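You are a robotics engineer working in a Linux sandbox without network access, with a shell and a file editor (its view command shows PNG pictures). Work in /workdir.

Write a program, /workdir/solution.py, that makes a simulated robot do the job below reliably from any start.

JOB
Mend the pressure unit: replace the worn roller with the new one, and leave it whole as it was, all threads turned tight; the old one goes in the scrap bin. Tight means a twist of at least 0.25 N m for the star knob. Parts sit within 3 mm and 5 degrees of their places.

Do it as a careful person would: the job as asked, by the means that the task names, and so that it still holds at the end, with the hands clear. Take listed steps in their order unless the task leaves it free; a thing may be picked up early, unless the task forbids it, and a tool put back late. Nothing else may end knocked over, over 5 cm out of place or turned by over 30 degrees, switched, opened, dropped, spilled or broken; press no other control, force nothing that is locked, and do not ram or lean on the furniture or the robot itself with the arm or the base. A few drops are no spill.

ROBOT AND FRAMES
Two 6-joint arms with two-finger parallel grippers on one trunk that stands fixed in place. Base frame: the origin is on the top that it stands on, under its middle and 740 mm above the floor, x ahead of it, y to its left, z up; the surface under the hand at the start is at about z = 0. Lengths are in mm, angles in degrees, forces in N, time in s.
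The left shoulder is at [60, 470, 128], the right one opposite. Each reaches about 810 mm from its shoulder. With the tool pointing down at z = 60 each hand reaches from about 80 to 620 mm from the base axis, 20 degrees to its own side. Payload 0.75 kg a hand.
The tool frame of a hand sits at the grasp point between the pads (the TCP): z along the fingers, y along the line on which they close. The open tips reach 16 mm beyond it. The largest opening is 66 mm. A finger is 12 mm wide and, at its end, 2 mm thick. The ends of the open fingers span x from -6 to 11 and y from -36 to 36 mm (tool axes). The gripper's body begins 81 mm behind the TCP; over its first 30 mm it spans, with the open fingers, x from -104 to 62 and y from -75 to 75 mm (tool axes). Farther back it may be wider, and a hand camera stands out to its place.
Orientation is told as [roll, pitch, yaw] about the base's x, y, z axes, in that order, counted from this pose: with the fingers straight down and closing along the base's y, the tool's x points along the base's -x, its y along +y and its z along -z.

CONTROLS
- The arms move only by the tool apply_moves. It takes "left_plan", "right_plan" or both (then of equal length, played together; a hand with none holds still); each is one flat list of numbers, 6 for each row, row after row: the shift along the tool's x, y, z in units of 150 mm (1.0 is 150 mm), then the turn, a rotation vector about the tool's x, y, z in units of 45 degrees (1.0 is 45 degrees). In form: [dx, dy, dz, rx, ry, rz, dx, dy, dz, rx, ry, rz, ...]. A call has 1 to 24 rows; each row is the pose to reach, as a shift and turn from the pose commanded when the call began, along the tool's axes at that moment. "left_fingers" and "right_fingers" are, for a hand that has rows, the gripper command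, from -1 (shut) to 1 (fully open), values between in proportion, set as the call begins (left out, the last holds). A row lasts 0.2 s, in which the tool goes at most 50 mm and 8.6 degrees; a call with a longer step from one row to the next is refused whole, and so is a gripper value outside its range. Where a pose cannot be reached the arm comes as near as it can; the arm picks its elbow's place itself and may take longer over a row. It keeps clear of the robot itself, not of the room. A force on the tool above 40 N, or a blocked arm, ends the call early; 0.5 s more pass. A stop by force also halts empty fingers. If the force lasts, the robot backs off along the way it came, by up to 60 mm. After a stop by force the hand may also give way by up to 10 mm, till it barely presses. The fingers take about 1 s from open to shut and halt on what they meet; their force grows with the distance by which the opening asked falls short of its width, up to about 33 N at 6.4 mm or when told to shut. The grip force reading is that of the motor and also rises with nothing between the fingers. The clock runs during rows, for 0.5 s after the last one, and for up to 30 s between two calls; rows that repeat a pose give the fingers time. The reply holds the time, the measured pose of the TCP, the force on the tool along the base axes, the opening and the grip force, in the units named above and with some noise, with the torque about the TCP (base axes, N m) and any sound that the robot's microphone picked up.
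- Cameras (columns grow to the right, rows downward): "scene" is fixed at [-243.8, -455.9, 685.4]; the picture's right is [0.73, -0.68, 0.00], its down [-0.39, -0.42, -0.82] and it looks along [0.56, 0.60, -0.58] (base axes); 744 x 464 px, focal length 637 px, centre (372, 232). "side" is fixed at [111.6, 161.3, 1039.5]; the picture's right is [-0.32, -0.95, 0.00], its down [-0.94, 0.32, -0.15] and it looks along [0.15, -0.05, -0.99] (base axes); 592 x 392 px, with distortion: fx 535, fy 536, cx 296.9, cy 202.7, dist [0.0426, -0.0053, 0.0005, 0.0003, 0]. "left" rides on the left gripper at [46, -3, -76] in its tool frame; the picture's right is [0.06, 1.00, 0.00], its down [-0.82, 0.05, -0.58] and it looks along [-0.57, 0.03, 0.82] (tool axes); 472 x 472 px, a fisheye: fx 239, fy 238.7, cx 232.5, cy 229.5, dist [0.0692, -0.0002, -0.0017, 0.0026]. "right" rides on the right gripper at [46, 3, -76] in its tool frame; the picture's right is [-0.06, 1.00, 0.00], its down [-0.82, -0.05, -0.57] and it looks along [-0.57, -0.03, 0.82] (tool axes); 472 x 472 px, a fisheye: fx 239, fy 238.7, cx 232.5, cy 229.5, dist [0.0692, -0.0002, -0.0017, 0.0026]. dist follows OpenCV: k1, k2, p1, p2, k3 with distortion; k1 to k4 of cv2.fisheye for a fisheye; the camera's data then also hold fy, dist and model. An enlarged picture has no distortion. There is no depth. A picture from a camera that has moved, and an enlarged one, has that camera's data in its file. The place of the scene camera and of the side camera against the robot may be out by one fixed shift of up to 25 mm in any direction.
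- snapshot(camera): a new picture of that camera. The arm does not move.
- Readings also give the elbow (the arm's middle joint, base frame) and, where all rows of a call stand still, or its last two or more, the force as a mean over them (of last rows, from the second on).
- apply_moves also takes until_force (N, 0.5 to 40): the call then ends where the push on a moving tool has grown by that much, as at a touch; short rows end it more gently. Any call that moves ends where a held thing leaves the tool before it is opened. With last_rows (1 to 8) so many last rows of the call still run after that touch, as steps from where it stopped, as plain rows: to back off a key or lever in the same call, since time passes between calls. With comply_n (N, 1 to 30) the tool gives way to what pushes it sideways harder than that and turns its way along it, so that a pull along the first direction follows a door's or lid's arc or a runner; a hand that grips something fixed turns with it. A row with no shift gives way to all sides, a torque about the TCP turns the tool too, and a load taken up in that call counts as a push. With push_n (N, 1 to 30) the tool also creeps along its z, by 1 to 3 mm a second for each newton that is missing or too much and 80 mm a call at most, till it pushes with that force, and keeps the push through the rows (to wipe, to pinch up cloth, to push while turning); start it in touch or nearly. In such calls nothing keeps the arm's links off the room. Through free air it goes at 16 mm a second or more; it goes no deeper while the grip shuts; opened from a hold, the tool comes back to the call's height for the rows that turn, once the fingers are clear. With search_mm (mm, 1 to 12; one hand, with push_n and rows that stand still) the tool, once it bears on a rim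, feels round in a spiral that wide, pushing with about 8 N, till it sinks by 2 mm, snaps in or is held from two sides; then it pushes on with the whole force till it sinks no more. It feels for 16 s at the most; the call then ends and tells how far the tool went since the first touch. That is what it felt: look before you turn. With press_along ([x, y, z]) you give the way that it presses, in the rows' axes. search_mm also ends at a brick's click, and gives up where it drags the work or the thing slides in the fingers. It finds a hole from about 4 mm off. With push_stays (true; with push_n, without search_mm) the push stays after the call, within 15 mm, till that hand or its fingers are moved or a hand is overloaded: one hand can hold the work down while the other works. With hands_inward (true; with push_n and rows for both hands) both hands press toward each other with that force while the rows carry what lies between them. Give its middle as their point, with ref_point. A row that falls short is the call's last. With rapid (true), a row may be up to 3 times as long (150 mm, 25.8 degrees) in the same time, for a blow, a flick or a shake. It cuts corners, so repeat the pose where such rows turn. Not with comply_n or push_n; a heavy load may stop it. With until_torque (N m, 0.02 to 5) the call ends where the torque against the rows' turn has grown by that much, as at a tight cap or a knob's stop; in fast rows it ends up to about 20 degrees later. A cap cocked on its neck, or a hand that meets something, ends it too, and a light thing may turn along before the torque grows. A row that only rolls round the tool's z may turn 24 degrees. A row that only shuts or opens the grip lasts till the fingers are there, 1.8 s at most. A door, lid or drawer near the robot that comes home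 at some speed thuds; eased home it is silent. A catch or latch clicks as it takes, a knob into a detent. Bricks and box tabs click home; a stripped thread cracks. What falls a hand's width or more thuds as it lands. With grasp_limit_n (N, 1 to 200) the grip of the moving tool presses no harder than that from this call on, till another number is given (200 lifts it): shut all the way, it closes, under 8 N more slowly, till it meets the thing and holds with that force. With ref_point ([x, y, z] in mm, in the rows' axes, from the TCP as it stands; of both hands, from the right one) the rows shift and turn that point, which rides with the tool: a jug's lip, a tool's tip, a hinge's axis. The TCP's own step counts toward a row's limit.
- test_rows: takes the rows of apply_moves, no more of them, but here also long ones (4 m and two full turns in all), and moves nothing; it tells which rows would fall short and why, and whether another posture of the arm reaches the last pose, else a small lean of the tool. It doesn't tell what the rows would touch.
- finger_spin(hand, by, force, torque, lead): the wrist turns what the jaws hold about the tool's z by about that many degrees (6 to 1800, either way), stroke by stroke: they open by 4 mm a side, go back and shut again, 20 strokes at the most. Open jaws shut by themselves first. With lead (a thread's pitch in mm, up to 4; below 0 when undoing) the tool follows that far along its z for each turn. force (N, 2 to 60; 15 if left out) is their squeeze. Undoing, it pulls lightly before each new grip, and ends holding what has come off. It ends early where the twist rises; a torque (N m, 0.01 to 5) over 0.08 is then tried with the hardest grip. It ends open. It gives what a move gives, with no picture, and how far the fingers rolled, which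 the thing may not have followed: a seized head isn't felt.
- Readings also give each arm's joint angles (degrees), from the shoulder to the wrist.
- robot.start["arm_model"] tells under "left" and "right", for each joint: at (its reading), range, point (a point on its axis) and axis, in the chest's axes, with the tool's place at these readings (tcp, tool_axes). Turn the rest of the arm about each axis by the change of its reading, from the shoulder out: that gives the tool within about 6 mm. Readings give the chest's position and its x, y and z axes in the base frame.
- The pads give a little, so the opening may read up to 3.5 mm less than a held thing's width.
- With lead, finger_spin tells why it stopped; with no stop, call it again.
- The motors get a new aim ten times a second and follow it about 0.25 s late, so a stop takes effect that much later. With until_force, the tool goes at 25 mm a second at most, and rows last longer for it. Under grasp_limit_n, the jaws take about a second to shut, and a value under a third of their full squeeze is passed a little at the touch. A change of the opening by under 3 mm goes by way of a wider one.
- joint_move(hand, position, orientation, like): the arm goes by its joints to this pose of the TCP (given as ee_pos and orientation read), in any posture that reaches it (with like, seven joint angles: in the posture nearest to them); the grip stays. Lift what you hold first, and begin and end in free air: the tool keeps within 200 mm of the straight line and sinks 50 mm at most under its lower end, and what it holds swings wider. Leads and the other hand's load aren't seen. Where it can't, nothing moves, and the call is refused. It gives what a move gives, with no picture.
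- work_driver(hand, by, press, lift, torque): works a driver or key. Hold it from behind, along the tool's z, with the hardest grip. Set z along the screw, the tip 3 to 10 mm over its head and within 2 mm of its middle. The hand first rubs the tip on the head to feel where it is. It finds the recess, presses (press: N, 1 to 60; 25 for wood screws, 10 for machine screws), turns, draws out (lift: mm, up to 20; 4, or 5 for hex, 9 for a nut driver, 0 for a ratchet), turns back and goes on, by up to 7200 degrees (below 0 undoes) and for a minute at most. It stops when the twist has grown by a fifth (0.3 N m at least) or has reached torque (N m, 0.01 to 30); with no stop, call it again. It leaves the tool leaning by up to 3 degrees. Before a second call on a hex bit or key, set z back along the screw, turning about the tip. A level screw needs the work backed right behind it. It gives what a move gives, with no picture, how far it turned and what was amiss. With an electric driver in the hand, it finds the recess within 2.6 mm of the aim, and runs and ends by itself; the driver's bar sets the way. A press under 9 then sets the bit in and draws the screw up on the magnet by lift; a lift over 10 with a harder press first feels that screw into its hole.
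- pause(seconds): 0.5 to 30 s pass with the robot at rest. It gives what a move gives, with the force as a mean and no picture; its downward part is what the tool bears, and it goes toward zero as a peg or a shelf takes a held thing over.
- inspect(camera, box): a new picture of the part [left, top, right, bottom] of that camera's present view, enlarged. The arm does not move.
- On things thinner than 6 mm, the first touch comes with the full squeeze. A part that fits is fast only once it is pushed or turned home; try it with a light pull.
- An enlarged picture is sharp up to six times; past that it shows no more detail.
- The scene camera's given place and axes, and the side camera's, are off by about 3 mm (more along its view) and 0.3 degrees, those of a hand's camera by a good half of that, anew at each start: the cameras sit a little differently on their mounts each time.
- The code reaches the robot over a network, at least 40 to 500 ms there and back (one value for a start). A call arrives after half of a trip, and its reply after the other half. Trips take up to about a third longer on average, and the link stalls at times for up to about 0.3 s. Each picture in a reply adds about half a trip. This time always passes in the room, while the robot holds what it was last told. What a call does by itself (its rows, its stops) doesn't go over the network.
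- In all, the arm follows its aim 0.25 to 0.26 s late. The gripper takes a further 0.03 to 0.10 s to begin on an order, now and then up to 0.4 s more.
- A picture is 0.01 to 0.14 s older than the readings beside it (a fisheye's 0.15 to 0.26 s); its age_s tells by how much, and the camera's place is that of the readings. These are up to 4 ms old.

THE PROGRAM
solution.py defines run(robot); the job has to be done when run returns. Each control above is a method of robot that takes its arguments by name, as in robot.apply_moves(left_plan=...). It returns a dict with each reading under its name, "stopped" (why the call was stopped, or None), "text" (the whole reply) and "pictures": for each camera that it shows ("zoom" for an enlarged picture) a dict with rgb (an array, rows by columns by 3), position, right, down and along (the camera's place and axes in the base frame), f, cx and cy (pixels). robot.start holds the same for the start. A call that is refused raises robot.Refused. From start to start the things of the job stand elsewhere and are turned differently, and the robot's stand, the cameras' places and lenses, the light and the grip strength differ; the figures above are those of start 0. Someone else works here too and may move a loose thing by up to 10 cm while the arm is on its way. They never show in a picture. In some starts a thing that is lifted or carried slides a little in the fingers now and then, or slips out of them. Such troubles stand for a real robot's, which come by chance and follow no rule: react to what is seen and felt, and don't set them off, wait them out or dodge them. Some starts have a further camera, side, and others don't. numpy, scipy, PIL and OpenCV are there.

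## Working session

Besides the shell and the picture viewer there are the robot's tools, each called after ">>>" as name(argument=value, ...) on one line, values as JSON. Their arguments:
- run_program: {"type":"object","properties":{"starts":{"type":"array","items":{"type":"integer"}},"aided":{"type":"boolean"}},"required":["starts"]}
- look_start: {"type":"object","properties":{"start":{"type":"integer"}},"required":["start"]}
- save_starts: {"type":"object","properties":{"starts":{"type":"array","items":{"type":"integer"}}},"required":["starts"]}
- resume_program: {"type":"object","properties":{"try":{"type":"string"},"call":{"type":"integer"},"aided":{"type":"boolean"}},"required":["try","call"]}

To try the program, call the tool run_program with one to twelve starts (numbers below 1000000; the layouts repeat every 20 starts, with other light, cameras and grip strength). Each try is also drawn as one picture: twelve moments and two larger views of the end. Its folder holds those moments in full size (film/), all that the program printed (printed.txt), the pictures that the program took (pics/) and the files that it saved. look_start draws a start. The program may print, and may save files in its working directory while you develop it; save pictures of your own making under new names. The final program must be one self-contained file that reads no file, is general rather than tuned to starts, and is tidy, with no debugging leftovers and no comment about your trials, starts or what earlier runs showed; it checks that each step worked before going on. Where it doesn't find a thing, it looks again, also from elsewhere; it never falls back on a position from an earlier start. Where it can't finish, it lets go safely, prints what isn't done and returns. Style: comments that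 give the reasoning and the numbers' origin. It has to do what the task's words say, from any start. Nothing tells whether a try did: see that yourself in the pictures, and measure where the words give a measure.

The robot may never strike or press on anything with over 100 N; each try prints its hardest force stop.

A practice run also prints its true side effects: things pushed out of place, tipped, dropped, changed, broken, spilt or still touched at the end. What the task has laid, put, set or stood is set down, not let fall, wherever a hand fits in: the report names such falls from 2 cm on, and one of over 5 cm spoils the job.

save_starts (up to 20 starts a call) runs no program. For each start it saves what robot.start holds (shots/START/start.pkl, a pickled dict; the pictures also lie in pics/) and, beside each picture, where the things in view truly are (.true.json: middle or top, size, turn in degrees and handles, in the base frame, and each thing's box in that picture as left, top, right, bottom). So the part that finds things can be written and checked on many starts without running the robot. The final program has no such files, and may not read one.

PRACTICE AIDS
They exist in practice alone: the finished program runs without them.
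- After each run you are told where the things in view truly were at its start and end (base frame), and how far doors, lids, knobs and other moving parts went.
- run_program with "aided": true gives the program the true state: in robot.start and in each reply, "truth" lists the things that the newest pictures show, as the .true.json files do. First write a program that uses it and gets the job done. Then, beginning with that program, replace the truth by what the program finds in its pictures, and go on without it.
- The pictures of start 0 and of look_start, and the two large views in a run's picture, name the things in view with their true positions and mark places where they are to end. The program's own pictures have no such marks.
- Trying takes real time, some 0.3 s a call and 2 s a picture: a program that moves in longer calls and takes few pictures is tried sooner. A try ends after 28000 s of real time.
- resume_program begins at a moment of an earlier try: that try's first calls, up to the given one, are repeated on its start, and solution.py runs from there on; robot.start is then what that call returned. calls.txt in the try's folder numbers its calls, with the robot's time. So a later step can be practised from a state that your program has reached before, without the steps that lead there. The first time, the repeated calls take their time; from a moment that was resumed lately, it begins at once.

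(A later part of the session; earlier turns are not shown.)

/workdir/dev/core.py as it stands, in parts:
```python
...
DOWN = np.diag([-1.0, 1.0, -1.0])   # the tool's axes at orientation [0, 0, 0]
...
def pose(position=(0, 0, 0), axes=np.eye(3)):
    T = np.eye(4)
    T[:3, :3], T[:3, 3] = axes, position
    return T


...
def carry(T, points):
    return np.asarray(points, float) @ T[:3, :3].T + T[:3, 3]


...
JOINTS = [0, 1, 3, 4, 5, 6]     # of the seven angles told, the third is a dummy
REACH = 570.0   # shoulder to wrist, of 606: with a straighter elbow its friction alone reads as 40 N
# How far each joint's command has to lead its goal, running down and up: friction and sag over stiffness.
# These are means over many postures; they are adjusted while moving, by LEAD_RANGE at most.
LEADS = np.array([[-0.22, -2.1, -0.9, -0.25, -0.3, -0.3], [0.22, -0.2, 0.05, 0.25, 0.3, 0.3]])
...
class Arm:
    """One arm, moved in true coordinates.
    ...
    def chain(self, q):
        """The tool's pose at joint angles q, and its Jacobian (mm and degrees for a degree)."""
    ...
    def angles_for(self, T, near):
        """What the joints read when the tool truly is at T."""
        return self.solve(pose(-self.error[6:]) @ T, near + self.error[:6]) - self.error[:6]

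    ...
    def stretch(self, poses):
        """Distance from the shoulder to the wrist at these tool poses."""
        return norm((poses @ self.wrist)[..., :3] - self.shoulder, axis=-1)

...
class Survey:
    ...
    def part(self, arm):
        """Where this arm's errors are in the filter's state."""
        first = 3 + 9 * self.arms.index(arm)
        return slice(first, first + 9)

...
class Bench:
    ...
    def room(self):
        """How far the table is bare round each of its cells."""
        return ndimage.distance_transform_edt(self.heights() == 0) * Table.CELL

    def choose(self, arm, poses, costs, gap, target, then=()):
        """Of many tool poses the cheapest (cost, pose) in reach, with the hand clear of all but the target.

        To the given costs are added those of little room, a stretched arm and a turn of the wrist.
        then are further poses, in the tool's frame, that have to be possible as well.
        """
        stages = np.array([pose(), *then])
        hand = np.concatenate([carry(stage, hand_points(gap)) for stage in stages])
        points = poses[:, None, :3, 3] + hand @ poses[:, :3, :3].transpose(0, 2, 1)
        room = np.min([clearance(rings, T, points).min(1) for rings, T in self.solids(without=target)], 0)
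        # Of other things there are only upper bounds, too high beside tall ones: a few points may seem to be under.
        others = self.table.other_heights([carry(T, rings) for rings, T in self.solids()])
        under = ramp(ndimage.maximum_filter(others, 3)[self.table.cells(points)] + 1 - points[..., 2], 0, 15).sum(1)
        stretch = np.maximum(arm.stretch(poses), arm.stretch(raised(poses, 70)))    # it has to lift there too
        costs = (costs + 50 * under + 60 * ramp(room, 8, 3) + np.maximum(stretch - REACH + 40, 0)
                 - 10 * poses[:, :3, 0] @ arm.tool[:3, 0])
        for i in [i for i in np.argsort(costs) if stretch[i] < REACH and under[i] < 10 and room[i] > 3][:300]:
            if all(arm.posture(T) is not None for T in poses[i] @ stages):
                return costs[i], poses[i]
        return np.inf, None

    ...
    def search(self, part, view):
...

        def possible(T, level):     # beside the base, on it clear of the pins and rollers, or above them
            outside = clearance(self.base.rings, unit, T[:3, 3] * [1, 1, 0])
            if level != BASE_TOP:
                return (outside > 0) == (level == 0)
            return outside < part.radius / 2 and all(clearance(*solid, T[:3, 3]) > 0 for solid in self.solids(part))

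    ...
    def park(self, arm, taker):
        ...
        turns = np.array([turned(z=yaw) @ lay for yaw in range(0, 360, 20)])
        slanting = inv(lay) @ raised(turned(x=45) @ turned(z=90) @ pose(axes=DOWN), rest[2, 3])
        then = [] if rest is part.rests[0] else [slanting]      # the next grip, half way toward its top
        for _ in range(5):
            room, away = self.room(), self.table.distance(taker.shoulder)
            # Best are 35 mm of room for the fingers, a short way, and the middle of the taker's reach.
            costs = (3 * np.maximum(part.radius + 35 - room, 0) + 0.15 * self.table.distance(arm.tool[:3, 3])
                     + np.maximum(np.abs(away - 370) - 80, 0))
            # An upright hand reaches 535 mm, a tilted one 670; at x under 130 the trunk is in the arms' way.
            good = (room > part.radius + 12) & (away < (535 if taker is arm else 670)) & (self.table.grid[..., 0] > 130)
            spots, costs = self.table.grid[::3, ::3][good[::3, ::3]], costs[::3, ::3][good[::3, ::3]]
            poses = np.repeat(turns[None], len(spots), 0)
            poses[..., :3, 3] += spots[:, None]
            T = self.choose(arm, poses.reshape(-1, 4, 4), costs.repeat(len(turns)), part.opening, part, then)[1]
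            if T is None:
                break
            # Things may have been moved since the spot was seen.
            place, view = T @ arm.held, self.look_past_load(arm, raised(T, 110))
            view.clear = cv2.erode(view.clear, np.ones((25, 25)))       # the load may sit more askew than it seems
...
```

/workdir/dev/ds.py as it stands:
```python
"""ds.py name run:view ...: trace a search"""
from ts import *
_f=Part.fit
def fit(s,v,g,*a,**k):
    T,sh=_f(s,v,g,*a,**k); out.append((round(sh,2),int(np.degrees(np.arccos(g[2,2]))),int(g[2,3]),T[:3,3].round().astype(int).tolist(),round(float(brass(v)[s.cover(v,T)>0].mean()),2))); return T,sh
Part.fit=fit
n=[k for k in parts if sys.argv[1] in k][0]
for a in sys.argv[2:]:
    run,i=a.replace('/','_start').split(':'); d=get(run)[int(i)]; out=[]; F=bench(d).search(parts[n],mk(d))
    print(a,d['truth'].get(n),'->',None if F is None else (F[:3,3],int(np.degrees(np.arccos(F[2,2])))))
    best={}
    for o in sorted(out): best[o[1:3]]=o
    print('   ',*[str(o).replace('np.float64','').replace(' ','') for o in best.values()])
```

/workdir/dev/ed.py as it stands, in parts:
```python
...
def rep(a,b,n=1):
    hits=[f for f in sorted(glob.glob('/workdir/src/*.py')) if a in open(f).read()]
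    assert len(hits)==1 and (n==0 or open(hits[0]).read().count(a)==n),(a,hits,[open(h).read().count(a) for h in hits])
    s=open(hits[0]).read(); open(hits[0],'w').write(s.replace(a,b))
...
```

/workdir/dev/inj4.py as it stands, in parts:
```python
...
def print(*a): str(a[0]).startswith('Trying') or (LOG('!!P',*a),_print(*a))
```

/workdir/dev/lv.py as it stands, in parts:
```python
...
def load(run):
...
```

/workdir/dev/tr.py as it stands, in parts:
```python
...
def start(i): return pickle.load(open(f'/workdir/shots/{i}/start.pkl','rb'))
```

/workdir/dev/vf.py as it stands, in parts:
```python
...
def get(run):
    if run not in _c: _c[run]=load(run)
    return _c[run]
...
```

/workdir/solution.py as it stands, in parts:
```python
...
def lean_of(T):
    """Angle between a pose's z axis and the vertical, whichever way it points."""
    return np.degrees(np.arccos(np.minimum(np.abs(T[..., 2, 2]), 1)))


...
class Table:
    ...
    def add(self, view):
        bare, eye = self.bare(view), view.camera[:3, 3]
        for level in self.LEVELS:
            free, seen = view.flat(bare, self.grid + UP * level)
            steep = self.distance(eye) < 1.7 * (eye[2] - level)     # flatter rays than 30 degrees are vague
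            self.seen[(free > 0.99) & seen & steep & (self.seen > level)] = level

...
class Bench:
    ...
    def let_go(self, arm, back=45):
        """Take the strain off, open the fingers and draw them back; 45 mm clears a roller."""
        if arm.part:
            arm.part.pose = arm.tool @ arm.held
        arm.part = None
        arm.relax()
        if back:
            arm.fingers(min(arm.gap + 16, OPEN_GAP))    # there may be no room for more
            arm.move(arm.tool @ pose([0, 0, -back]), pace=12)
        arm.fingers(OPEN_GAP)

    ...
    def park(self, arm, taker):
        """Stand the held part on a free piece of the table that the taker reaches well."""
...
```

```bash
cd /workdir && tail -70 runs/040_start27/log.txt | cut -c1-200; ls runs/040_start27 | head -20
```

```text
  . fit v 92 new roller 0.13 [ 1.2  0.6 -0.8  1.7  1.1  4.3] [257.9 156.0 106.2] z[ 32.2 -47.3  -2.0] yaw 34.3 in hand [ 77.9 -54.5 104.6] true ([261.0, 176.0, 41.0], -1.0, 21)
>>>>> hover left [380 100] -110 210 #443 t709.5
#444 713.6 l {plan: 9} -> [348.4 108.2 207.9] [   4.5    1.7 -159.1] F[-8.3  9.4 -4.3] Tz 0.03 gap 66.0
#445 view 93
  . fit v 93 new roller 0.00 [0.0 0.0 0.0 0.0 0.0 0.0] [210.8 123.2  22.5] z[ 0.0  0.0 57.3] yaw -163.8 in hand [-128.5  -77.2  176.3] true ([261.0, 176.0, 41.0], -1.0, 21)
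>>>>> search new roller view #445 t713.6
>>>>> hover left [200 300] -110 210 #445 t713.6
#446 716.8 l {plan: 12} -> [182.5 292.5 210.6] [  -0.1    0.0 -160.4] F[ 5.0 -6.6  3.7] Tz -0.02 gap 66.0
#447 view 94
  . fit v 94 new roller 0.05 [10.0  5.1 -0.1  0.0 -0.0  0.0] [220.8 128.3  22.4] z[-0.0 -0.0 57.3] yaw -163.8 in hand [-19.2 168.0 187.7] true ([261.0, 176.0, 41.0], -1.0, 21)
>>>>> search new roller view #447 t716.8
  . fit v 94 new roller 0.44 [-4.1 -0.8  0.1 -0.1 -0.1 -0.3] [265.6 166.5  22.6] z[-0.1  0.1 57.3] yaw -0.3 in hand [ 35.8 147.1 187.6] true ([261.0, 176.0, 41.0], -1.0, 21)
  . fit v 94 new roller 0.45 [-1.5 -1.6  0.4  0.2 -0.0 -9.4] [267.8 168.4  28.4] z[ -9.3 -56.5  -0.2] yaw -9.4 in hand [ 38.5 145.9 181.8] true ([261.0, 176.0, 41.0], -1.0, 21)
  . fit v 94 new roller 0.49 [-2.7 -1.1  0.5  0.3 -0.1  1.0] [266.9 168.9  28.5] z[13.8 55.6  0.3] yaw 166.0 in hand [ 37.8 145.2 181.7] true ([261.0, 176.0, 41.0], -1.0, 21)
  . fit v 94 new roller 0.52 [ -2.4   2.1   0.8   0.1   0.2 -14.8] [265.8 171.3  28.8] z[ 49.7 -28.5  -0.3] yaw 60.2 in hand [ 37.6 142.5 181.4] true ([261.0, 176.0, 41.0], -1.0, 21)
  . fit v 94 new roller 1.00 [ -0.6  -0.1  -2.1  -1.0 -19.3  -6.6] [265.0 180.9  44.4] z[-18.8   2.1  54.1] yaw -6.7 in hand [ 40.1 133.2 165.8] true ([261.0, 176.0, 41.0], -1.0, 21)
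  . fit v 94 new roller 0.53 [ -1.6  -0.1  -3.2   0.7  -1.5 -20.2] [261.9 182.2  48.8] z[ 53.7 -19.8   1.4] yaw 69.8 in hand [ 37.6 130.9 161.5] true ([261.0, 176.0, 41.0], -1.0, 21)
  . fit v 94 new roller 0.47 [-1.7 -0.2 -3.4  5.4  2.3  5.4] [263.7 183.2  48.6] z[ 9.6 56.3  4.8] yaw 170.6 in hand [ 39.6 130.6 161.7] true ([261.0, 176.0, 41.0], -1.0, 21)
  . fit v 94 new roller 0.50 [-1.5 -0.0 -4.1  6.4 -0.5 -6.5] [263.3 183.5  47.9] z[ -6.5 -56.6  -6.4] yaw -6.6 in hand [ 39.4 130.2 162.4] true ([261.0, 176.0, 41.0], -1.0, 21)
  . fit v 94 new roller 0.14 [ 5.3 -5.1  0.2 -0.3  0.6  3.8] [260.8 210.3 107.2] z[47.6 31.9 -0.7] yaw 123.8 in hand [ 46.1 104.0 103.1] true ([261.0, 176.0, 41.0], -1.0, 21)
  . fit v 94 new roller 0.15 [ 4.2 -4.3  0.6  0.2 -0.3  6.8] [258.0 210.1 107.6] z[53.2 21.3  0.3] yaw 111.8 in hand [ 43.4 103.2 102.7] true ([261.0, 176.0, 41.0], -1.0, 21)
  . fit v 94 new roller 0.17 [ -5.5   1.6  -1.9  -0.7   0.2 -10.2] [247.1 215.8 105.1] z[ 56.4 -10.2  -0.1] yaw 79.8 in hand [ 35.1  94.2 105.2] true ([261.0, 176.0, 41.0], -1.0, 21)
>>>>> hover right [ 200 -100] -110 210 #447 t716.8
>>>>>> withdraw left #447 t716.8
#448 723.7 l {plan: 24} -> [260.7 351.6 229.2] [ 0.1  0.2 -0.1] F[-5.7  3.1 -6.5] Tz 0.0 gap 66.0
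#449 724.6 l {plan: 2} -> [261.0 351.6 229.5] [ 0.1  0.2 -0.1] F[-6.7  1.9 -5.7] Tz -0.03 gap 66.0
#450 729.3 r {plan: 20} -> [ 215.4 -113.0  210.4] [  0.0   0.1 -40.6] F[-3.9 -9.7 -4.4] Tz 0.02 gap 65.9
#451 view 95
  . fit v 95 new roller 0.00 [0.0 0.0 0.0 0.0 0.0 0.0] [210.8 123.2  22.5] z[ 0.0  0.0 57.3] yaw -163.8 in hand [157.1 176.2 188.2] true ([261.0, 176.0, 41.0], -1.0, 21)
>>>>> search new roller view #451 t729.3
>>>>> hover left [380 300] -110 210 #451 t729.3
>>>>>> withdraw right #451 t729.3
#452 734.1 r {plan: 20} -> [ 260.6 -351.6  229.6] [-0.0 -0.2  0.1] F[7.1 4.9 2.6] Tz 0.0 gap 65.9
#453 739.3 l {plan: 23} -> [365.8 285.2 210.6] [   0.3   -0.0 -138.1] F[-7.8  5.6 -4.6] Tz 0.04 gap 66.0
#454 view 96
  . fit v 96 new roller 0.09 [-20.2  -2.9   0.6   0.0  -0.0  -0.0] [190.7 120.4  23.1] z[-0.0 -0.0 57.3] yaw -163.8 in hand [-240.4    5.0  187.6] true ([261.0, 176.0, 41.0], -1.0, 21)
>>>>> search new roller view #454 t739.3
  . fit v 96 new roller 0.18 [ 2.8 -9.1  0.0 -5.3 -4.7  1.8] [305.6 208.2 107.0] z[ 41.5 -38.9   7.0] yaw 46.7 in hand [-96.2  16.6 103.7] true ([261.0, 176.0, 41.0], -1.0, 21)
  . fit v 96 new roller 0.20 [  2.5 -10.3   1.0  -4.2  -7.1  -5.0] [306.1 205.5 108.0] z[ 46.4 -32.6   8.2] yaw 55.0 in hand [-97.6  19.0 102.7] true ([261.0, 176.0, 41.0], -1.0, 21)
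  . fit v 96 new roller 0.24 [ 1.0  5.6 -1.9 -0.1 -0.4  1.6] [302.2 223.8 105.1] z[ 30.0 -48.8   0.3] yaw 31.6 in hand [-88.3   2.8 105.5] true ([261.0, 176.0, 41.0], -1.0, 21)
>>>>> hover right [ 380 -100] -110 210 #454 t739.3
>>>>>> withdraw left #454 t739.3
#455 745.3 l {plan: 23} -> [260.0 352.0 229.4] [0.1 0.0 0.0] F[ 7.8 -4.6  3.4] Tz -0.03 gap 66.0
      TRUTH glue slug [680.0, -330.0, 25.0] -90.0 0
#456 749.3 r {plan: 17} -> [ 377.5 -131.6  208.9] [  4.4   1.7 -60.8] F[-8.7 -9.3 -5.2] Tz -0.01 gap 65.9
#457 view 97
  . fit v 97 new roller 0.00 [0.0 0.0 0.0 0.0 0.0 0.0] [210.8 123.2  22.5] z[ 0.0  0.0 57.3] yaw -163.8 in hand [298.2 -36.2 192.9] true ([261.0, 176.0, 41.0], -1.0, 21)
>>>>> search new roller view #457 t749.3
>>>>> hover right [ 200 -300] -110 210 #457 t749.3
#458 752.7 r {plan: 12} -> [ 210.5 -317.6  209.8] [  0.2   0.2 -59.3] F[5.4 6.9 2.3] Tz -0.02 gap 65.9
#459 view 98
  . fit v 98 new roller 0.00 [0.0 0.0 0.0 0.0 0.0 0.0] [210.8 123.2  22.5] z[ 0.0  0.0 57.3] yaw -163.8 in hand [378.3 224.8 188.9] true ([261.0, 176.0, 41.0], -1.0, 21)
>>>>> search new roller view #459 t752.7
>>>>> hover right [ 380 -300] -110 210 #459 t752.7
      TRUTH glue slug [700.0, -440.0, 25.0] -90.0 0
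#460 755.3 r {plan: 9} -> [ 383.4 -319.6  209.7] [ -0.1  -0.0 -82.0] F[-8.3 -3.2 -4.6] Tz 0.0 gap 65.9
      TRUTH glue slug [680.0, -330.0, 25.0] -90.0 0
      TRUTH glue slug [700.0, -440.0, 25.0] -90.0 0
#461 view 99
  . fit v 99 new roller 0.00 [0.0 0.0 0.0 0.0 0.0 0.0] [210.8 123.2  22.5] z[ 0.0  0.0 57.3] yaw -163.8 in hand [ 462.7 -108.7  187.0] true ([261.0, 176.0, 41.0], -1.0, 21)
>>>>> search new roller view #461 t755.3
!! 461 find Stuck('the new roller is nowhere to be seen') 
!!P Stopped: the new roller is nowhere to be seen. Not done: fitting the new roller, fitting the bridge plate, fitting and tightening the star knob.
> leave #461 t755.3
>> lift_clear right #461 t755.3
<< lift_clear False
>> withdraw right #461 t755.3
#462 759.0 r {plan: 14} -> [ 260.5 -351.9  230.5] [-0.0  0.2 -0.0] F[7.3 3.7 2.9] Tz -0.04 gap 65.9
CHECK end 462 759.0
!!P calls 462 t 759.0 cpu 48
calls.txt
film
film.png
log.txt
pics
printed.txt
solution.py
state_0.pkl
state_1.pkl
state_2.pkl
state_3.pkl
state_4.pkl
state_end.pkl
views.pkl
```

```bash
cd /workdir && grep -n "^!!\|^>>>* \(take\|park\|fetch\|look_past\|drag\|plan_grip\|recover\)" runs/040_start22/log.txt | tail -42 | cut -c1-170 | head -30; awk '/^#31[5-9] |^#32[0-9] /' runs/040_start22/log.txt | cut -c1-160; python3 dev/vf.py 040_start22:49,50,51,52
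```

```text
543:>>>> plan_grip left new roller 0 #248 t471.4
545:>>>> plan_grip left new roller 180 0 #248 t471.4
547:>>>> plan_grip right new roller 180 0 #248 t471.4
549:>>>> take left new roller [ 282.4 -109.8   29.2] #248 t471.4
578:>>>> park left left #263 t501.0
579:>>>>> look_past_load left [135.0  76.5 139.2] #263 t501.0
586:!! 266 heard: thud
589:!!P new v40 [  14 -203  152] [  13 -203   23] 0
590:!! 268 look_past_load Retry('the new roller has slipped out') 
591:>> recover #268 t511.9
608:>>> fetch left new roller #275 t524.0
609:>>>> plan_grip left new roller 0 #275 t524.0
611:>>>> take left new roller [128.2  42.7  29.0] #275 t524.0
656:!!P new v46 [ 54  -4 123] [214  13  28] 90
657:!! 295 align Retry('the new roller has slipped out') 
658:>> recover #295 t561.6
714:>>> fetch left new roller #310 t591.0
715:>>>> plan_grip left new roller 180 0 #310 t591.0
717:>>>> plan_grip right new roller 180 0 #310 t591.0
719:>>>> take left new roller [ 338.2 -163.5   35.0] #310 t591.0
746:>>>> park left left #322 t617.0
747:>>>>> look_past_load left [138.6  82.3 134.7] #322 t617.0
750:!! 323 stops so far: 1, the hardest at 40 N stopped in row 3 (left hand): the force on the tool passed its limit at 40 N (the readings are from after the stop); the c
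751:!! 323 look_past_load Retry('a move was stopped (stopped in row 3 (left hand): the force on the tool passed its limit at 40 N (the readings are from after the stop); 
752:>> recover #323 t619.8
762:>>> fetch left new roller #326 t624.4
766:!! 327 stops so far: 2, the hardest at 40 N stopped in row 4 (left hand): the force on the tool passed its limit at 40 N (the readings are from after the stop); the c
767:!! 327 align Retry('a move was stopped (stopped in row 4 (left hand): the force on the tool passed its limit at 40 N (the readings are from after the stop); the comma
768:>> recover #327 t626.1
778:>>> fetch left new roller #330 t630.8
#315 605.4 l {plan: 3} -> [ 325.7 -138.9   61.1] [ -0.3 -45.0 -57.2] F[ 1.3 -3.0  3.4] Tz 0.09 gap 65.6
#316 606.8 l {plan: 2, fingers: 1.0} -> [ 326.2 -138.3   60.3] [ -0.2 -45.1 -57.0] F[ 1.5 -2.7  2.8] Tz 0.14 gap 65.6
#317 610.1 l {plan: 11} -> [ 341.3 -159.8   39.1] [ -0.3 -44.9 -56.9] F[-5.9 14.3  0.8] Tz -0.07 gap 65.6
#318 view 51
#319 612.5 l {plan: 3} -> [ 341.8 -161.2   34.2] [  0.4 -44.7 -57.3] F[-5.4 15.3  2.1] Tz -0.03 gap 65.6
#320 614.3 l {plan: 2, fingers: -1.0} -> [ 341.3 -161.5   34.5] [  0.5 -44.6 -57.3] F[-4.9 16.0  2.3] Tz -0.07 gap 55.6
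#321 617.0 l {plan: 8} -> [ 339.8 -159.0   43.2] [  0.5 -42.6 -57.2] F[  5.4 -11.4 -14.7] Tz -0.07 gap 55.6
#322 view 52
#323 619.8 l {plan: 7} -> [ 337.3 -151.3   38.2] [  1.3 -39.6 -57.5] F[ 2.0 -6.2 -0.8] Tz 0.03 gap 55.6 stops so far: 1, the hardest at 40 N stopped in row 3 (l
#324 621.0 l {plan: 1} -> [ 337.2 -150.7   37.6] [  1.4 -39.7 -57.5] F[  9.9 -24.2  -8.7] Tz 0.11 gap 55.6 stops so far: 1, the hardest at 40 N
#325 623.2 l {plan: 6} -> [ 337.7 -150.0   46.4] [  2.0 -38.5 -57.8] F[  8.9 -21.1 -17.4] Tz -0.02 gap 55.6 stops so far: 1, the hardest at 40 N
#326 624.4 l joint_move {position: [339.12, -153.09, 85.41], orientation: [2.4, -41.98, -60.09]} -> [ 337.9 -149.7   46.9] [  2.0 -38.6 -57.7] F[ 2.5 -6.4 -6.1]
#327 626.1 l {plan: 7} -> [ 332.1 -135.2   41.2] [  3.0 -32.9 -58.0] F[ 1.1 -1.3 -1.8] Tz 0.07 gap 55.6 stops so far: 2, the hardest at 40 N stopped in row 4 (l
#328 627.3 l {plan: 1} -> [ 332.8 -137.7   45.4] [  2.8 -33.5 -58.0] F[  0.5  -1.6 -10.1] Tz -0.05 gap 55.6 stops so far: 2, the hardest at 40 N
#329 629.5 l {plan: 6} -> [ 332.2 -138.5   59.8] [  3.1 -33.0 -58.3] F[ 11.3 -26.3 -14.9] Tz -0.03 gap 55.6 stops so far: 2, the hardest at 40 N
```

View /workdir/runs/040_start22/film.png

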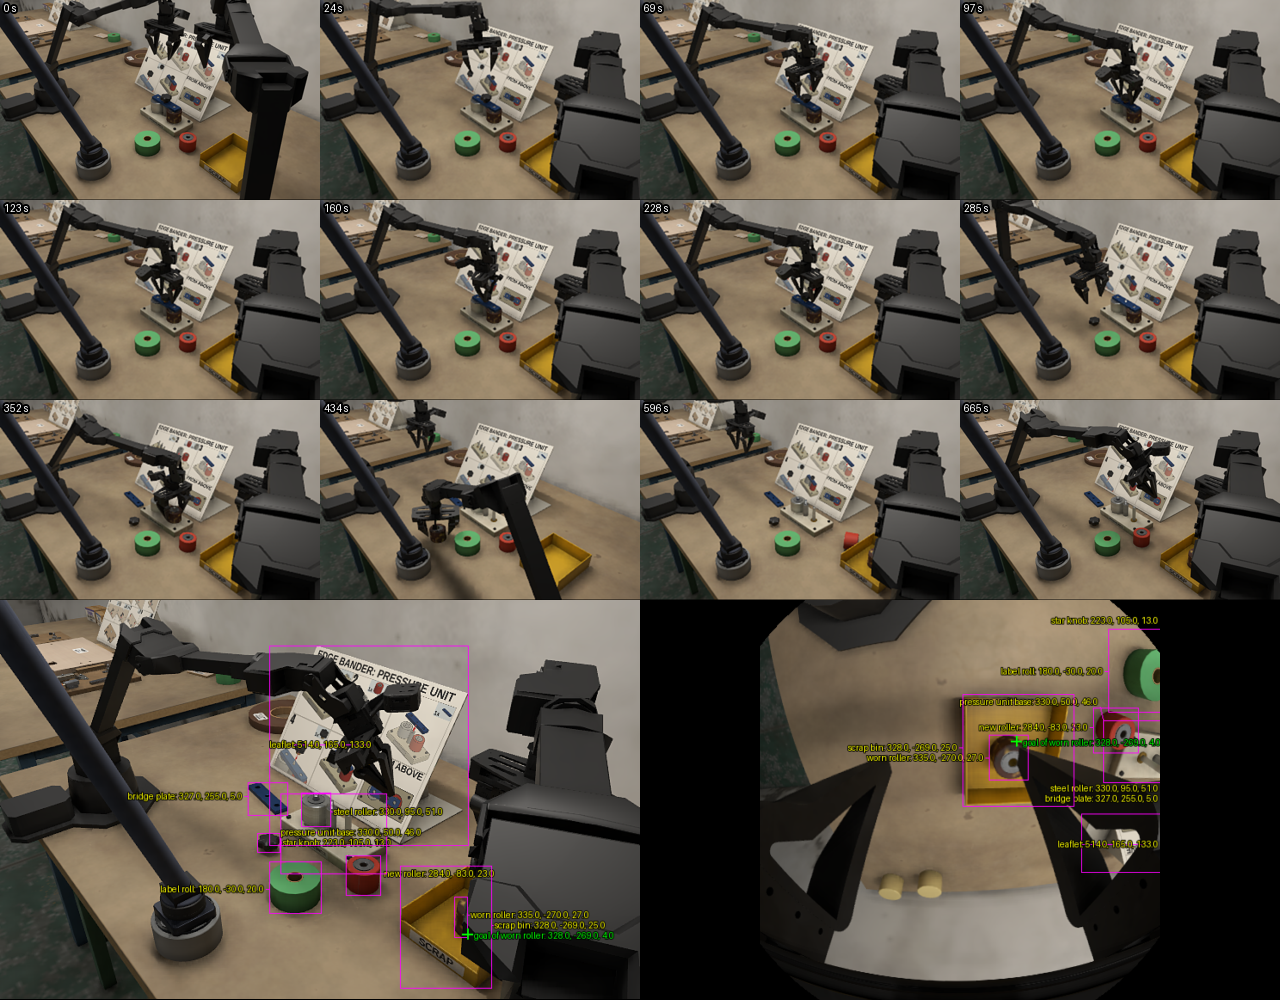

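```bash
cd /workdir/dev && cat > /tmp/q.py <<'E'
import sys; sys.path.insert(0,'/workdir/dev')
from core import *
import pickle,glob,types
from lv import *
np.set_printoptions(precision=1,suppress=True,linewidth=200)
st=pickle.load(open(sorted(glob.glob('/workdir/shots/*/start.pkl'))[0],'rb'))
arm=Arm(types.SimpleNamespace(start=st),'left')
S=pickle.load(open('/workdir/runs/040_start22/state_end.pkl','rb'))
arm.error=S['arms'][0]['error']; print(arm.error, arm.wrist, arm.shoulder); print(S['arms'][0]['L'])
for p,o in (([341.3,-161.5,34.5],[0.5,-44.6,-57.3]),([337.3,-151.3,38.2],[1.3,-39.6,-57.5]),([332.1,-135.2,41.2],[3,-32.9,-58]),([323.6,-122.9,75.2],[2.9,-29.2,-58.4])):
    T=pose(p,Rotation.from_euler('xyz',o,degrees=True).as_matrix()@DOWN); q=arm.angles_for(T,np.array([60,25,80,0,70,0.]))
    print(arm.stretch(T),q,arm.stretch(arm.chain(q)[0]))
E
python3 /tmp/q.py; sed -n 714,750p ../runs/040_start22/log.txt | grep -v "TRUTH\|\. fit" | cut -c1-150; grep -n "^32[0-3]\b" ../runs/040_start22/calls.txt | cut -c1-300
```

```text
[ 0.2  0.5 -1.1 -1.   0.8  3.   0.2  0.1 -0. ] [  -0.1   -0.  -199.7    1. ] [ 60.  469.9 127.9]
{None: array([[-0.1, -2.1, -0.8, -0.2, -0.3,  0.1],
       [ 0.2, -0.1,  0.1, -0.2,  0.2,  0.5]]), 0: array([[-0.3, -1.9, -1. , -0.2, -0. , -0.2],
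       [ 0.3,  0. , -0.2,  0.1,  0.5,  0.4]]), 1: array([[-0.3, -2.5, -0.6, -0.2, -0.3, -0.3],
       [ 0.2, -0.3,  0.1,  0.1,  0. ,  0.1]]), 2: array([[-0.3, -2.8, -0.4, -0.2, -0.2, -0.1],
       [ 0.1, -0.1, -0. ,  0.2, -0.2,  0.1]]), 3: array([[-0.3, -2.7, -0.6, -0. , -0.1, -0.3],
       [ 0.2,  0.8, -0. ,  0.2,  0.2,  0. ]])}
555.5934897014081 [ 68.2  50.   59.3 -16.5  27.7  20.4] 553.2696344529325
559.3379494591317 [ 68.1  49.3  57.5 -13.1  35.   16.9] 557.0921888157818
564.0364495503649 [ 68.2  48.8  55.2 -11.1  44.5  14.4] 561.9068779887543
567.3990350833388 [68.2 45.6 53.4 -8.6 52.9 11.5] 565.3568276668245
>>> fetch left new roller #310 t591.0
>>>> plan_grip left new roller 180 0 #310 t591.0
<<<< plan_grip 166.20 [ 338.2 -163.5   35.0]
>>>> plan_grip right new roller 180 0 #310 t591.0
<<<< plan_grip 137.03 [ 338.2 -163.5   35.0]
>>>> take left new roller [ 338.2 -163.5   35.0] #310 t591.0
>>>>> withdraw right #310 t591.0
#311 595.8 r {plan: 11} -> [ 259.0 -352.9  228.3] [ 0.0  0.2 -0.2] F[7.8 5.2 3.7] Tz 0.01 gap 66.0
#312 601.0 l {plan: 21} -> [ 325.0 -149.6  143.3] [ -0.4 -45.3 -57.9] F[-4.9 15.0 -1.5] Tz 0.01 gap 65.6
#313 603.0 l {plan: 5} -> [ 325.8 -147.5   87.5] [ -0.6 -45.3 -57.5] F[-0.1 -2.2  4.5] Tz 0.08 gap 65.6
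>>>>> follow left new roller [ 338.2 -163.5   35.0] #313 t603.0
#314 view 50
<<<<< follow [ 342.0 -162.0   34.7]
#315 605.4 l {plan: 3} -> [ 325.7 -138.9   61.1] [ -0.3 -45.0 -57.2] F[ 1.3 -3.0  3.4] Tz 0.09 gap 65.6
#316 606.8 l {plan: 2, fingers: 1.0} -> [ 326.2 -138.3   60.3] [ -0.2 -45.1 -57.0] F[ 1.5 -2.7  2.8] Tz 0.14 gap 65.6
#317 610.1 l {plan: 11} -> [ 341.3 -159.8   39.1] [ -0.3 -44.9 -56.9] F[-5.9 14.3  0.8] Tz -0.07 gap 65.6
>>>>> follow left new roller [ 342.0 -162.0   34.7] #317 t610.1
#318 view 51
<<<<< follow [ 342.0 -162.0   34.1]
>>>>> settle [ 342.0 -162.0   34.1] #318 t610.1
#319 612.5 l {plan: 3} -> [ 341.8 -161.2   34.2] [  0.4 -44.7 -57.3] F[-5.4 15.3  2.1] Tz -0.03 gap 65.6
<<<<< settle True
>>>>> close left new roller #319 t612.5
#320 614.3 l {plan: 2, fingers: -1.0} -> [ 341.3 -161.5   34.5] [  0.5 -44.6 -57.3] F[-4.9 16.0  2.3] Tz -0.07 gap 55.6
#321 617.0 l {plan: 8} -> [ 339.8 -159.0   43.2] [  0.5 -42.6 -57.2] F[  5.4 -11.4 -14.7] Tz -0.07 gap 55.6
#322 view 52
>>>> park left left #322 t617.0
>>>>> look_past_load left [138.6  82.3 134.7] #322 t617.0
#323 619.8 l {plan: 7} -> [ 337.3 -151.3   38.2] [  1.3 -39.6 -57.5] F[ 2.0 -6.2 -0.8] Tz 0.03 gap 55.6 stops so far: 1, the hardest at 40 N stopped i
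!! 323 stops so far: 1, the hardest at 40 N stopped in row 3 (left hand): the force on the tool passed its limit at 40 N (the readings are from after 
320:320 614.3 s apply_moves
321:321 617.0 s apply_moves
322:322 617.5 s snapshot
323:323 619.8 s apply_moves
```

```bash
cd /workdir && cat > /tmp/q2.py <<'E'
import glob,re,numpy as np
rows=[]
for f in sorted(glob.glob('runs/0[234]*_start*/log.txt')):
    L=open(f).read().split('\n')
    for i,l in enumerate(L):
        m=re.match(r'>+ close (left|right) (.*?) #',l)
        if not m: continue
        mv=[]
        for k in L[i+1:i+40]:
            g=re.match(r'#\d+ [\d.]+ [lr] \{plan: (\d+).*?-> \[(.*?)\] \[(.*?)\] F\[(.*?)\]',k)
            if g: mv.append((int(g[1]),np.array(g[2].split(),float),np.array(g[3].split(),float),np.array(g[4].split(),float),'stopped' in k))
            if len(mv)==3: break
        if len(mv)<3: continue
        r=np.hypot(mv[0][1][0]-60,mv[0][1][1]-(470 if m[1]=='left' else -470))
        if r>575 and mv[0][1][2]<45: rows.append((round(r),f.split('/')[1],m[2],round(mv[1][1][2]-mv[0][1][2]),mv[1][3].round().tolist(),round(mv[2][1][2]),mv[1][4] or mv[2][4],mv[0][2].round().tolist()))
rows.sort()
for r in rows[::3][:-8]+rows[-24:]: print(*r)
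E
python3 /tmp/q2.py
```

```text
582 036_start57 new roller 23 [0.0, -1.0, -11.0] 150 False [-0.0, -30.0, -8.0]
592 036_start66 new roller 24 [-1.0, 1.0, -12.0] 132 False [1.0, -30.0, -38.0]
593 020_start46 new roller 24 [0.0, 0.0, -10.0] 133 False [-0.0, -15.0, -47.0]
597 040_start27 new roller 34 [1.0, 0.0, -11.0] 162 False [-0.0, -46.0, -67.0]
598 020_start48 new roller 23 [-1.0, 1.0, -11.0] 149 False [-0.0, -29.0, -48.0]
602 037_start26 star knob 33 [-0.0, 1.0, -6.0] 152 False [-1.0, 21.0, 90.0]
605 037_start30 star knob 35 [2.0, -2.0, -6.0] 150 False [0.0, -30.0, -69.0]
609 036_start55 worn roller 21 [-0.0, 1.0, -10.0] 90 False [0.0, -30.0, 65.0]
623 037_start25 worn roller 33 [0.0, -0.0, -10.0] 166 False [-0.0, -30.0, -40.0]
623 040_start22 new roller 24 [1.0, -2.0, -10.0] 151 False [1.0, -30.0, -96.0]
625 039_start37 worn roller 22 [2.0, 4.0, -10.0] 149 False [1.0, 30.0, -133.0]
626 036_start62 new roller 26 [3.0, -7.0, -8.0] 152 False [2.0, -30.0, -109.0]
637 040_start24 new roller 24 [0.0, 0.0, -10.0] 147 False [0.0, 30.0, 134.0]
638 020_start44 new roller 22 [1.0, 1.0, -10.0] 145 False [-0.0, 31.0, 135.0]
638 036_start64 new roller 24 [1.0, -1.0, -11.0] 148 False [0.0, 30.0, 135.0]
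638 039_start37 star knob 36 [-1.0, 1.0, -6.0] 148 False [1.0, -30.0, -98.0]
644 036_start58 worn roller 20 [-0.0, -1.0, -10.0] 147 False [0.0, 30.0, -88.0]
659 040_start36 new roller 22 [0.0, 0.0, -10.0] 148 False [-0.0, -45.0, -50.0]
660 036_start56 new roller 22 [0.0, 0.0, -10.0] 148 False [-0.0, -45.0, -45.0]
691 040_start22 new roller 9 [5.0, -11.0, -15.0] 38 True [0.0, -45.0, -57.0]
```

```bash
cd /workdir/dev && cat ts.py ed.py && cat > /tmp/q3.py <<'E'
import sys; sys.path.insert(0,'/workdir/dev')
from ts import *
d=get('040_start27')[94]; print(carry(inv(d['unit']),[265,181,44]), d['truth'])
E
python3 /tmp/q3.py; python3 ds.py new 040/27:73 040/27:74 040/27:75 040/27:83; cd ..; python3 dev/vf.py 040_start27:73,74,83,94
```

```text
"""ts.py runglob stride [names]: search replay"""
from vf import *
import glob, collections, types
from multiprocessing import Pool
def bench(d):
    b=Bench.__new__(Bench); b.arms=[]; b.new=parts['new roller']; b.parts=list(parts.values()); b.bin=parts['scrap bin']; b.base=Part("base", block(np.r_[BASE_HALF, BASE_TOP]), None, [], []); b.survey=types.SimpleNamespace(unit=d['unit'])
    for n,p in parts.items(): p.pose=d['poses'][n]
    return b
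def work(r):
    run=r.split('/')[-1]; V=load(run); out=[]
    for i,d in list(enumerate(V))[3::int(sys.argv[2])]:
        if d['gap']<60: continue
        v=mk(d); b=bench(d)
        for n,(c,yaw,tilt) in d['truth'].items():
            if n not in parts or len(sys.argv)>3 and n.split()[0] not in sys.argv[3:]: continue
            p=parts[n]; T=upright(c,c[2],yaw); u=carry(inv(d['unit']),c)
            if T[2,3]>60 or norm(u[:2]-[45,0])<5: continue
            vis=p.outline(v,T)[2] if norm(T[:2,3]-v.camera[:2,3])<300 else 0
            if vis<.5 and i%3: continue
            F=b.search(p,v); dist=norm(T[:3,3]-v.camera[:3,3]); steep=(v.camera[2,3]-T[2,3])/dist
            if F is None: k='miss' if vis>.9 and steep>.6 else None
            elif norm(F[:3,3]-T[:3,3])>22: k='FALSE'
            elif abs(np.degrees(np.arccos(F[2,2]))-tilt if n=='star knob' else lean_of(F)-min(tilt,180-tilt))>20: k='POSE'
            else: k='ok' if tilt<20 else 'ok tipped'
            if k: out.append((n,k,f'{run}:{i}'))
    return out
if __name__=='__main__':
    R=sum(Pool(2).map(work,sorted(glob.glob('/workdir/runs/'+sys.argv[1]))),[])
    G=collections.defaultdict(list)
    for n,k,w in R: G[n,k].append(w.replace('_start','/'))
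    for k in sorted(G): print(k,len(G[k]),'' if k[1][:2]=='ok' else ' '.join(G[k][:10]))
import glob
def rep(a,b,n=1):
    hits=[f for f in sorted(glob.glob('/workdir/src/*.py')) if a in open(f).read()]
    assert len(hits)==1 and (n==0 or open(hits[0]).read().count(a)==n),(a,hits,[open(h).read().count(a) for h in hits])
    s=open(hits[0]).read(); open(hits[0],'w').write(s.replace(a,b))
def between(a,b,new):
    hits=[f for f in sorted(glob.glob('/workdir/src/*.py')) if a in open(f).read()]; assert len(hits)==1,(a,hits)
    s=open(hits[0]).read(); assert s.count(a)==1,a; i=s.index(a); j=s.index(b,i+len(a)) if b else len(s); open(hits[0],'w').write(s[:i]+new+s[j:])
[-30.6 -68.7  44.0] {'steel roller': ([330.0, 195.0, 51.0], -90.0, 0), 'new roller': ([261.0, 176.0, 41.0], -1.0, 21), 'bridge plate': ([239.0, 203.0, 5.0], -72.0, 0), 'star knob': ([186.0, 241.0, 15.0], 4.0, 50), 'worn roller': ([392.0, -169.0, 27.0], -101.0, 0), 'pressure unit base': ([330.0, 150.0, 46.0], -90.0, 0), 'label roll': ([179.0, 69.0, 20.0], -90.0, 0), 'scrap bin': ([391.0, -169.0, 25.0], -92.0, 0), 'leaflet': ([623.0, 107.0, 133.0], -98.0, 0), 'glue slug': ([700.0, -440.0, 25.0], -90.0, 0)}
040/27:73 ([261.0, 176.0, 41.0], -1.0, 21) -> None
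    ((0.45),90,28,[266,182,28],0.0) ((0.5),0,22,[265,182,25],0.0)
040/27:74 ([261.0, 176.0, 41.0], -1.0, 21) -> None
    ((0.43),90,28,[269,184,27],0.0) ((0.49),90,52,[261,180,50],0.0) ((0.55),0,22,[268,185,22],0.0)
040/27:75 ([261.0, 176.0, 41.0], -1.0, 21) -> None
   
040/27:83 ([261.0, 176.0, 41.0], -1.0, 21) -> None
    ((0.12),90,107,[240,150,107],0.02) ((0.42),0,22,[269,186,23],0.03) ((0.47),90,52,[259,176,51],0.03) ((0.52),90,28,[268,183,28],0.03) ((0.92),0,46,[263,175,45],0.03)
```

View /workdir/view/a.png

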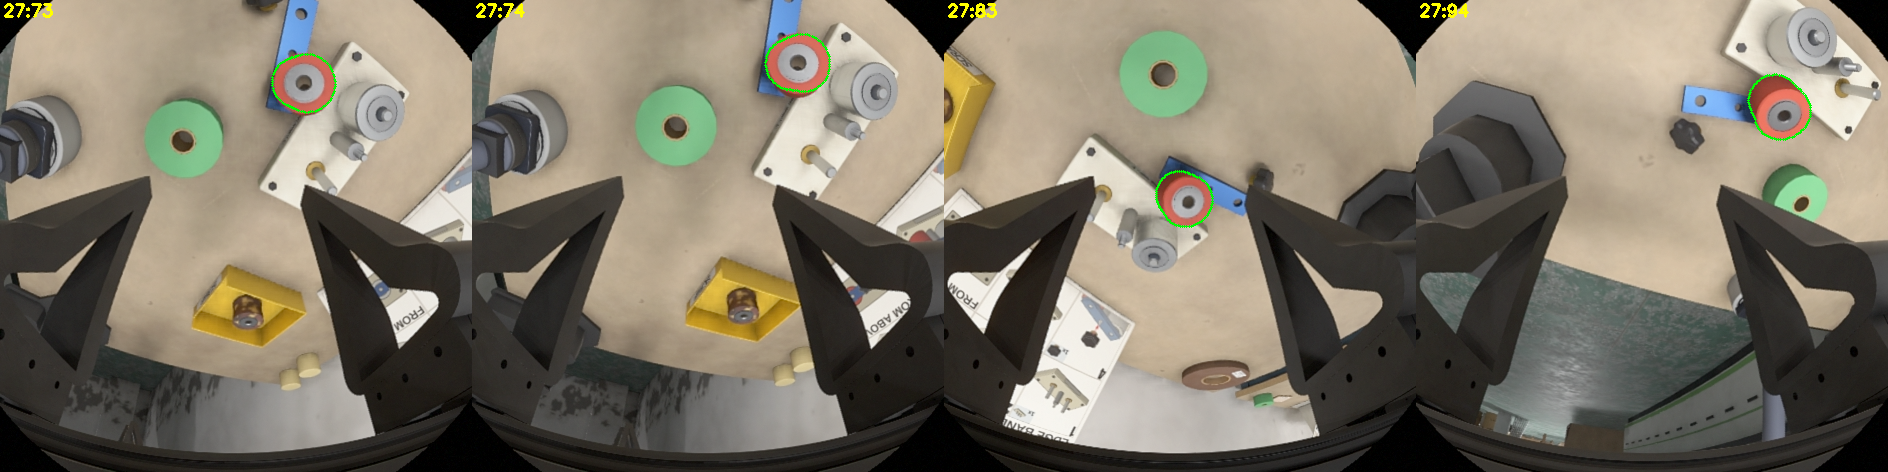

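```bash
cd /workdir/dev && python3 ts.py '04*' 3 > /tmp/before.txt; cat > /tmp/p1.py <<'E'
from ed import *
rep("return outside < part.radius / 2 and all(","return outside < part.radius and all(")
rep("# beside the base, on it clear of the pins and rollers, or above them","# beside the base, on it or its edge but clear of the rest, or on top")
rep("""REACH = 570.0   # shoulder to wrist, of 606: with a straighter elbow its friction alone reads as 40 N
""","""REACH = 570.0   # shoulder to wrist, of 606: with a straighter elbow its friction alone reads as 40 N
LEVER = 660.0   # shoulder to tool, measured level: farther out the shoulder hardly lifts a roller
""")
rep("""        for i in [i for i in np.argsort(costs) if stretch[i] < REACH and under[i] < 10 and room[i] > 3][:300]:
""","""        usable = (stretch < REACH) & (norm(poses[:, :2, 3] - arm.shoulder[:2], axis=1) < LEVER)
        for i in [i for i in np.argsort(costs) if usable[i] and under[i] < 10 and room[i] > 3][:300]:
""")
rep("""            # An upright hand reaches 535 mm, a tilted one 670; at x under 130 the trunk is in the arms' way.
            good = (room > part.radius + 12) & (away < (535 if taker is arm else 670)) & (self.table.grid[..., 0] > 130)
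""","""            # An upright hand reaches 535 mm, a tilted one farther; at x under 130 the trunk is in the arms' way.
            reach = 535 if taker is arm else LEVER - 10
            good = (room > part.radius + 12) & (away < reach) & (self.table.grid[..., 0] > 130)
""")
E
python3 - < /tmp/p1.py; python3 ts.py '04*' 3 > /tmp/after.txt; cut -c1-150 /tmp/before.txt; diff /tmp/before.txt /tmp/after.txt | cut -c1-170; cat pg.py | head -30
```

```text
('bridge plate', 'FALSE') 1 040/27:78
('bridge plate', 'miss') 2 040/27:84 040/27:96
('bridge plate', 'ok') 10 
('bridge plate', 'ok tipped') 2 
('new roller', 'miss') 9 040/21:72 040/21:75 040/27:78 040/27:84 040/27:96 040/39:48 040/39:54 040/39:78 040/39:81
('new roller', 'ok') 36 
('new roller', 'ok tipped') 7 
('scrap bin', 'ok') 23 
('star knob', 'FALSE') 1 040/21:36
('star knob', 'POSE') 3 040/21:30 040/24:30 040/36:66
('star knob', 'miss') 2 040/20:30 040/36:69
('star knob', 'ok') 19 
('star knob', 'ok tipped') 9 
('worn roller', 'miss') 1 040/39:9
('worn roller', 'ok') 14 
('worn roller', 'ok tipped') 4 
"""replay grip plans on saved states"""
import sys,glob,pickle,time; sys.path.insert(0,'/workdir/dev')
from core import *
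np.set_printoptions(precision=0,suppress=True,linewidth=200,floatmode='fixed')
class R: pass
def job_at(run,k):
    st=pickle.load(open(f'{run}/state_{k}.pkl','rb')); r=R(); r.start=pickle.load(open(f"/workdir/shots/{int(run.split('start')[1])%20}/start.pkl",'rb')); job=Job(r)
    for a,d in zip(job.arms,st['arms']): vars(a).update(d); a.part=None; a.q=a.posture(d['aim']) if a.posture(d['aim']) is not None else a.q
    vars(job.survey).update(st['survey']); job.table.seen=st['seen'].astype(float); job.fitter=job.arms[st['fitter']]
    for p,T in zip(job.parts,st['poses']): p.pose=T
    return job
def margins(job,T,part):
    P=carry(T,hand_points(part.opening)); room=min(clearance(r,S,P).min() for r,S in job.solids(part))
    o=job.table.other_heights([carry(S,r) for r,S in job.solids()])
    return room,ramp(ndimage.maximum_filter(o,3)[job.table.cells(P)]+1-P[:,2],0,15).sum()
if __name__=='__main__':
  for g in sys.argv[1:]:
    for run in sorted(glob.glob('/workdir/runs/'+g)):
        out=[]
        for k,i in ((4,3),(5,1),(6,0)):
            try: job=job_at(run,k)
            except FileNotFoundError: continue
            p=job.parts[i]; t=time.time(); c,T=job.plan_grip(job.fitter,p,0); tag=''
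            if T is None: c,T=min((job.plan_grip(a,p,135) for a in job.arms),key=lambda x:x[0]); tag='*'
            out.append(f'{p.name[-5:]}{tag} c{c:.0f} '+('NONE' if T is None else 'room %.0f under %.1f'%margins(job,T,p))+(f' {time.time()-t:.1f}s' if tag else ''))
        print(run[-11:],' | '.join(out))
```

```bash
cd /workdir/dev && cat > /tmp/p1.py <<'E'
from ed import *
rep("""        if arm.part:
            return
        for other in [each for each in self.arms if each.part]:
            self.park(other, arm)
""","""        if arm.part and lean_of(arm.held) < most_tilt + 25:     # so far it may have swung in the fingers
            return
        for hand in [each for each in self.arms if each.part]:
            self.park(hand, arm)
""")
E
python3 - < /tmp/p1.py; python3 ds.py new 040/27:83 040/27:94 | grep -v "^  "; python3 pg.py '036*' '035*' | cut -c1-170; cd ..; cat src/*.py | awk 'length>120'; cat src/*.py > solution.py; cat > /tmp/un.py <<'E'
import ast,re
s=open('/workdir/solution.py').read(); t=ast.parse(s)
names=set()
for n in ast.walk(t):
    if isinstance(n,(ast.FunctionDef,ast.ClassDef)): names.add(n.name)
    if isinstance(n,ast.Name) and isinstance(n.ctx,ast.Store): names.add(n.id)
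    if isinstance(n,ast.Attribute) and isinstance(n.ctx,ast.Store): names.add(n.attr)
    if isinstance(n,ast.alias): names.add(n.asname or n.name)
print([n for n in names if len(re.findall(r'\b'+n+r'\b',s))<2])
E
python3 /tmp/un.py; cp -r src bak/src_2330
```

```text
040/27:83 ([261.0, 176.0, 41.0], -1.0, 21) -> None
040/27:94 ([261.0, 176.0, 41.0], -1.0, 21) -> None
036_start55 oller* c-7 room 20 under 0.0 0.2s | plate c-9 room 44 under 0.0 |  knob c-9 room 15 under 0.0
036_start56 oller* c16 room 23 under 0.0 0.2s | plate c-3 room 58 under 0.1 |  knob c-9 room 13 under 0.0
036_start57 oller* c37 room 19 under 0.0 0.2s | plate c-10 room 58 under 0.0 |  knob c-8 room 8 under 0.0
036_start58 oller* c8 room 8 under 0.0 0.1s | plate c-9 room 62 under 0.0 |  knob c-9 room 15 under 0.0
036_start59 oller c35 room 46 under 0.0 | plate c-6 room 44 under 0.0 |  knob c-10 room 18 under 0.0
036_start60 oller c9 room 18 under 0.0 | plate c10 room 57 under 0.4 |  knob c-9 room 12 under 0.0
036_start61 oller* c-7 room 21 under 0.0 0.2s | plate c18 room 56 under 0.5 |  knob c-8 room 12 under 0.0
036_start62 oller* c-10 room 17 under 0.0 0.2s | plate c-9 room 44 under 0.0 |  knob c-9 room 11 under 0.0
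036_start63 oller* c-8 room 23 under 0.0 0.2s | plate c-10 room 58 under 0.0 |  knob c-9 room 16 under 0.0
036_start64 oller* c26 room 33 under 0.0 0.2s | plate c-8 room 58 under 0.0 |  knob c-9 room 14 under 0.0
036_start65 oller c67 room 31 under 1.0 | plate c-5 room 58 under 0.1 |  knob c-10 room 12 under 0.0
036_start66 oller* c-9 room 20 under 0.0 0.2s | plate c-5 room 43 under 0.1 |  knob c-8 room 11 under 0.0
035_start53 oller c36 room 18 under 0.0 | plate c-6 room 140 under 0.1 |  knob c-9 room 17 under 0.0
035_start54 oller* c8 room 38 under 0.0 0.2s | plate c-10 room 59 under 0.0 |  knob c-9 room 18 under 0.0
[]
```

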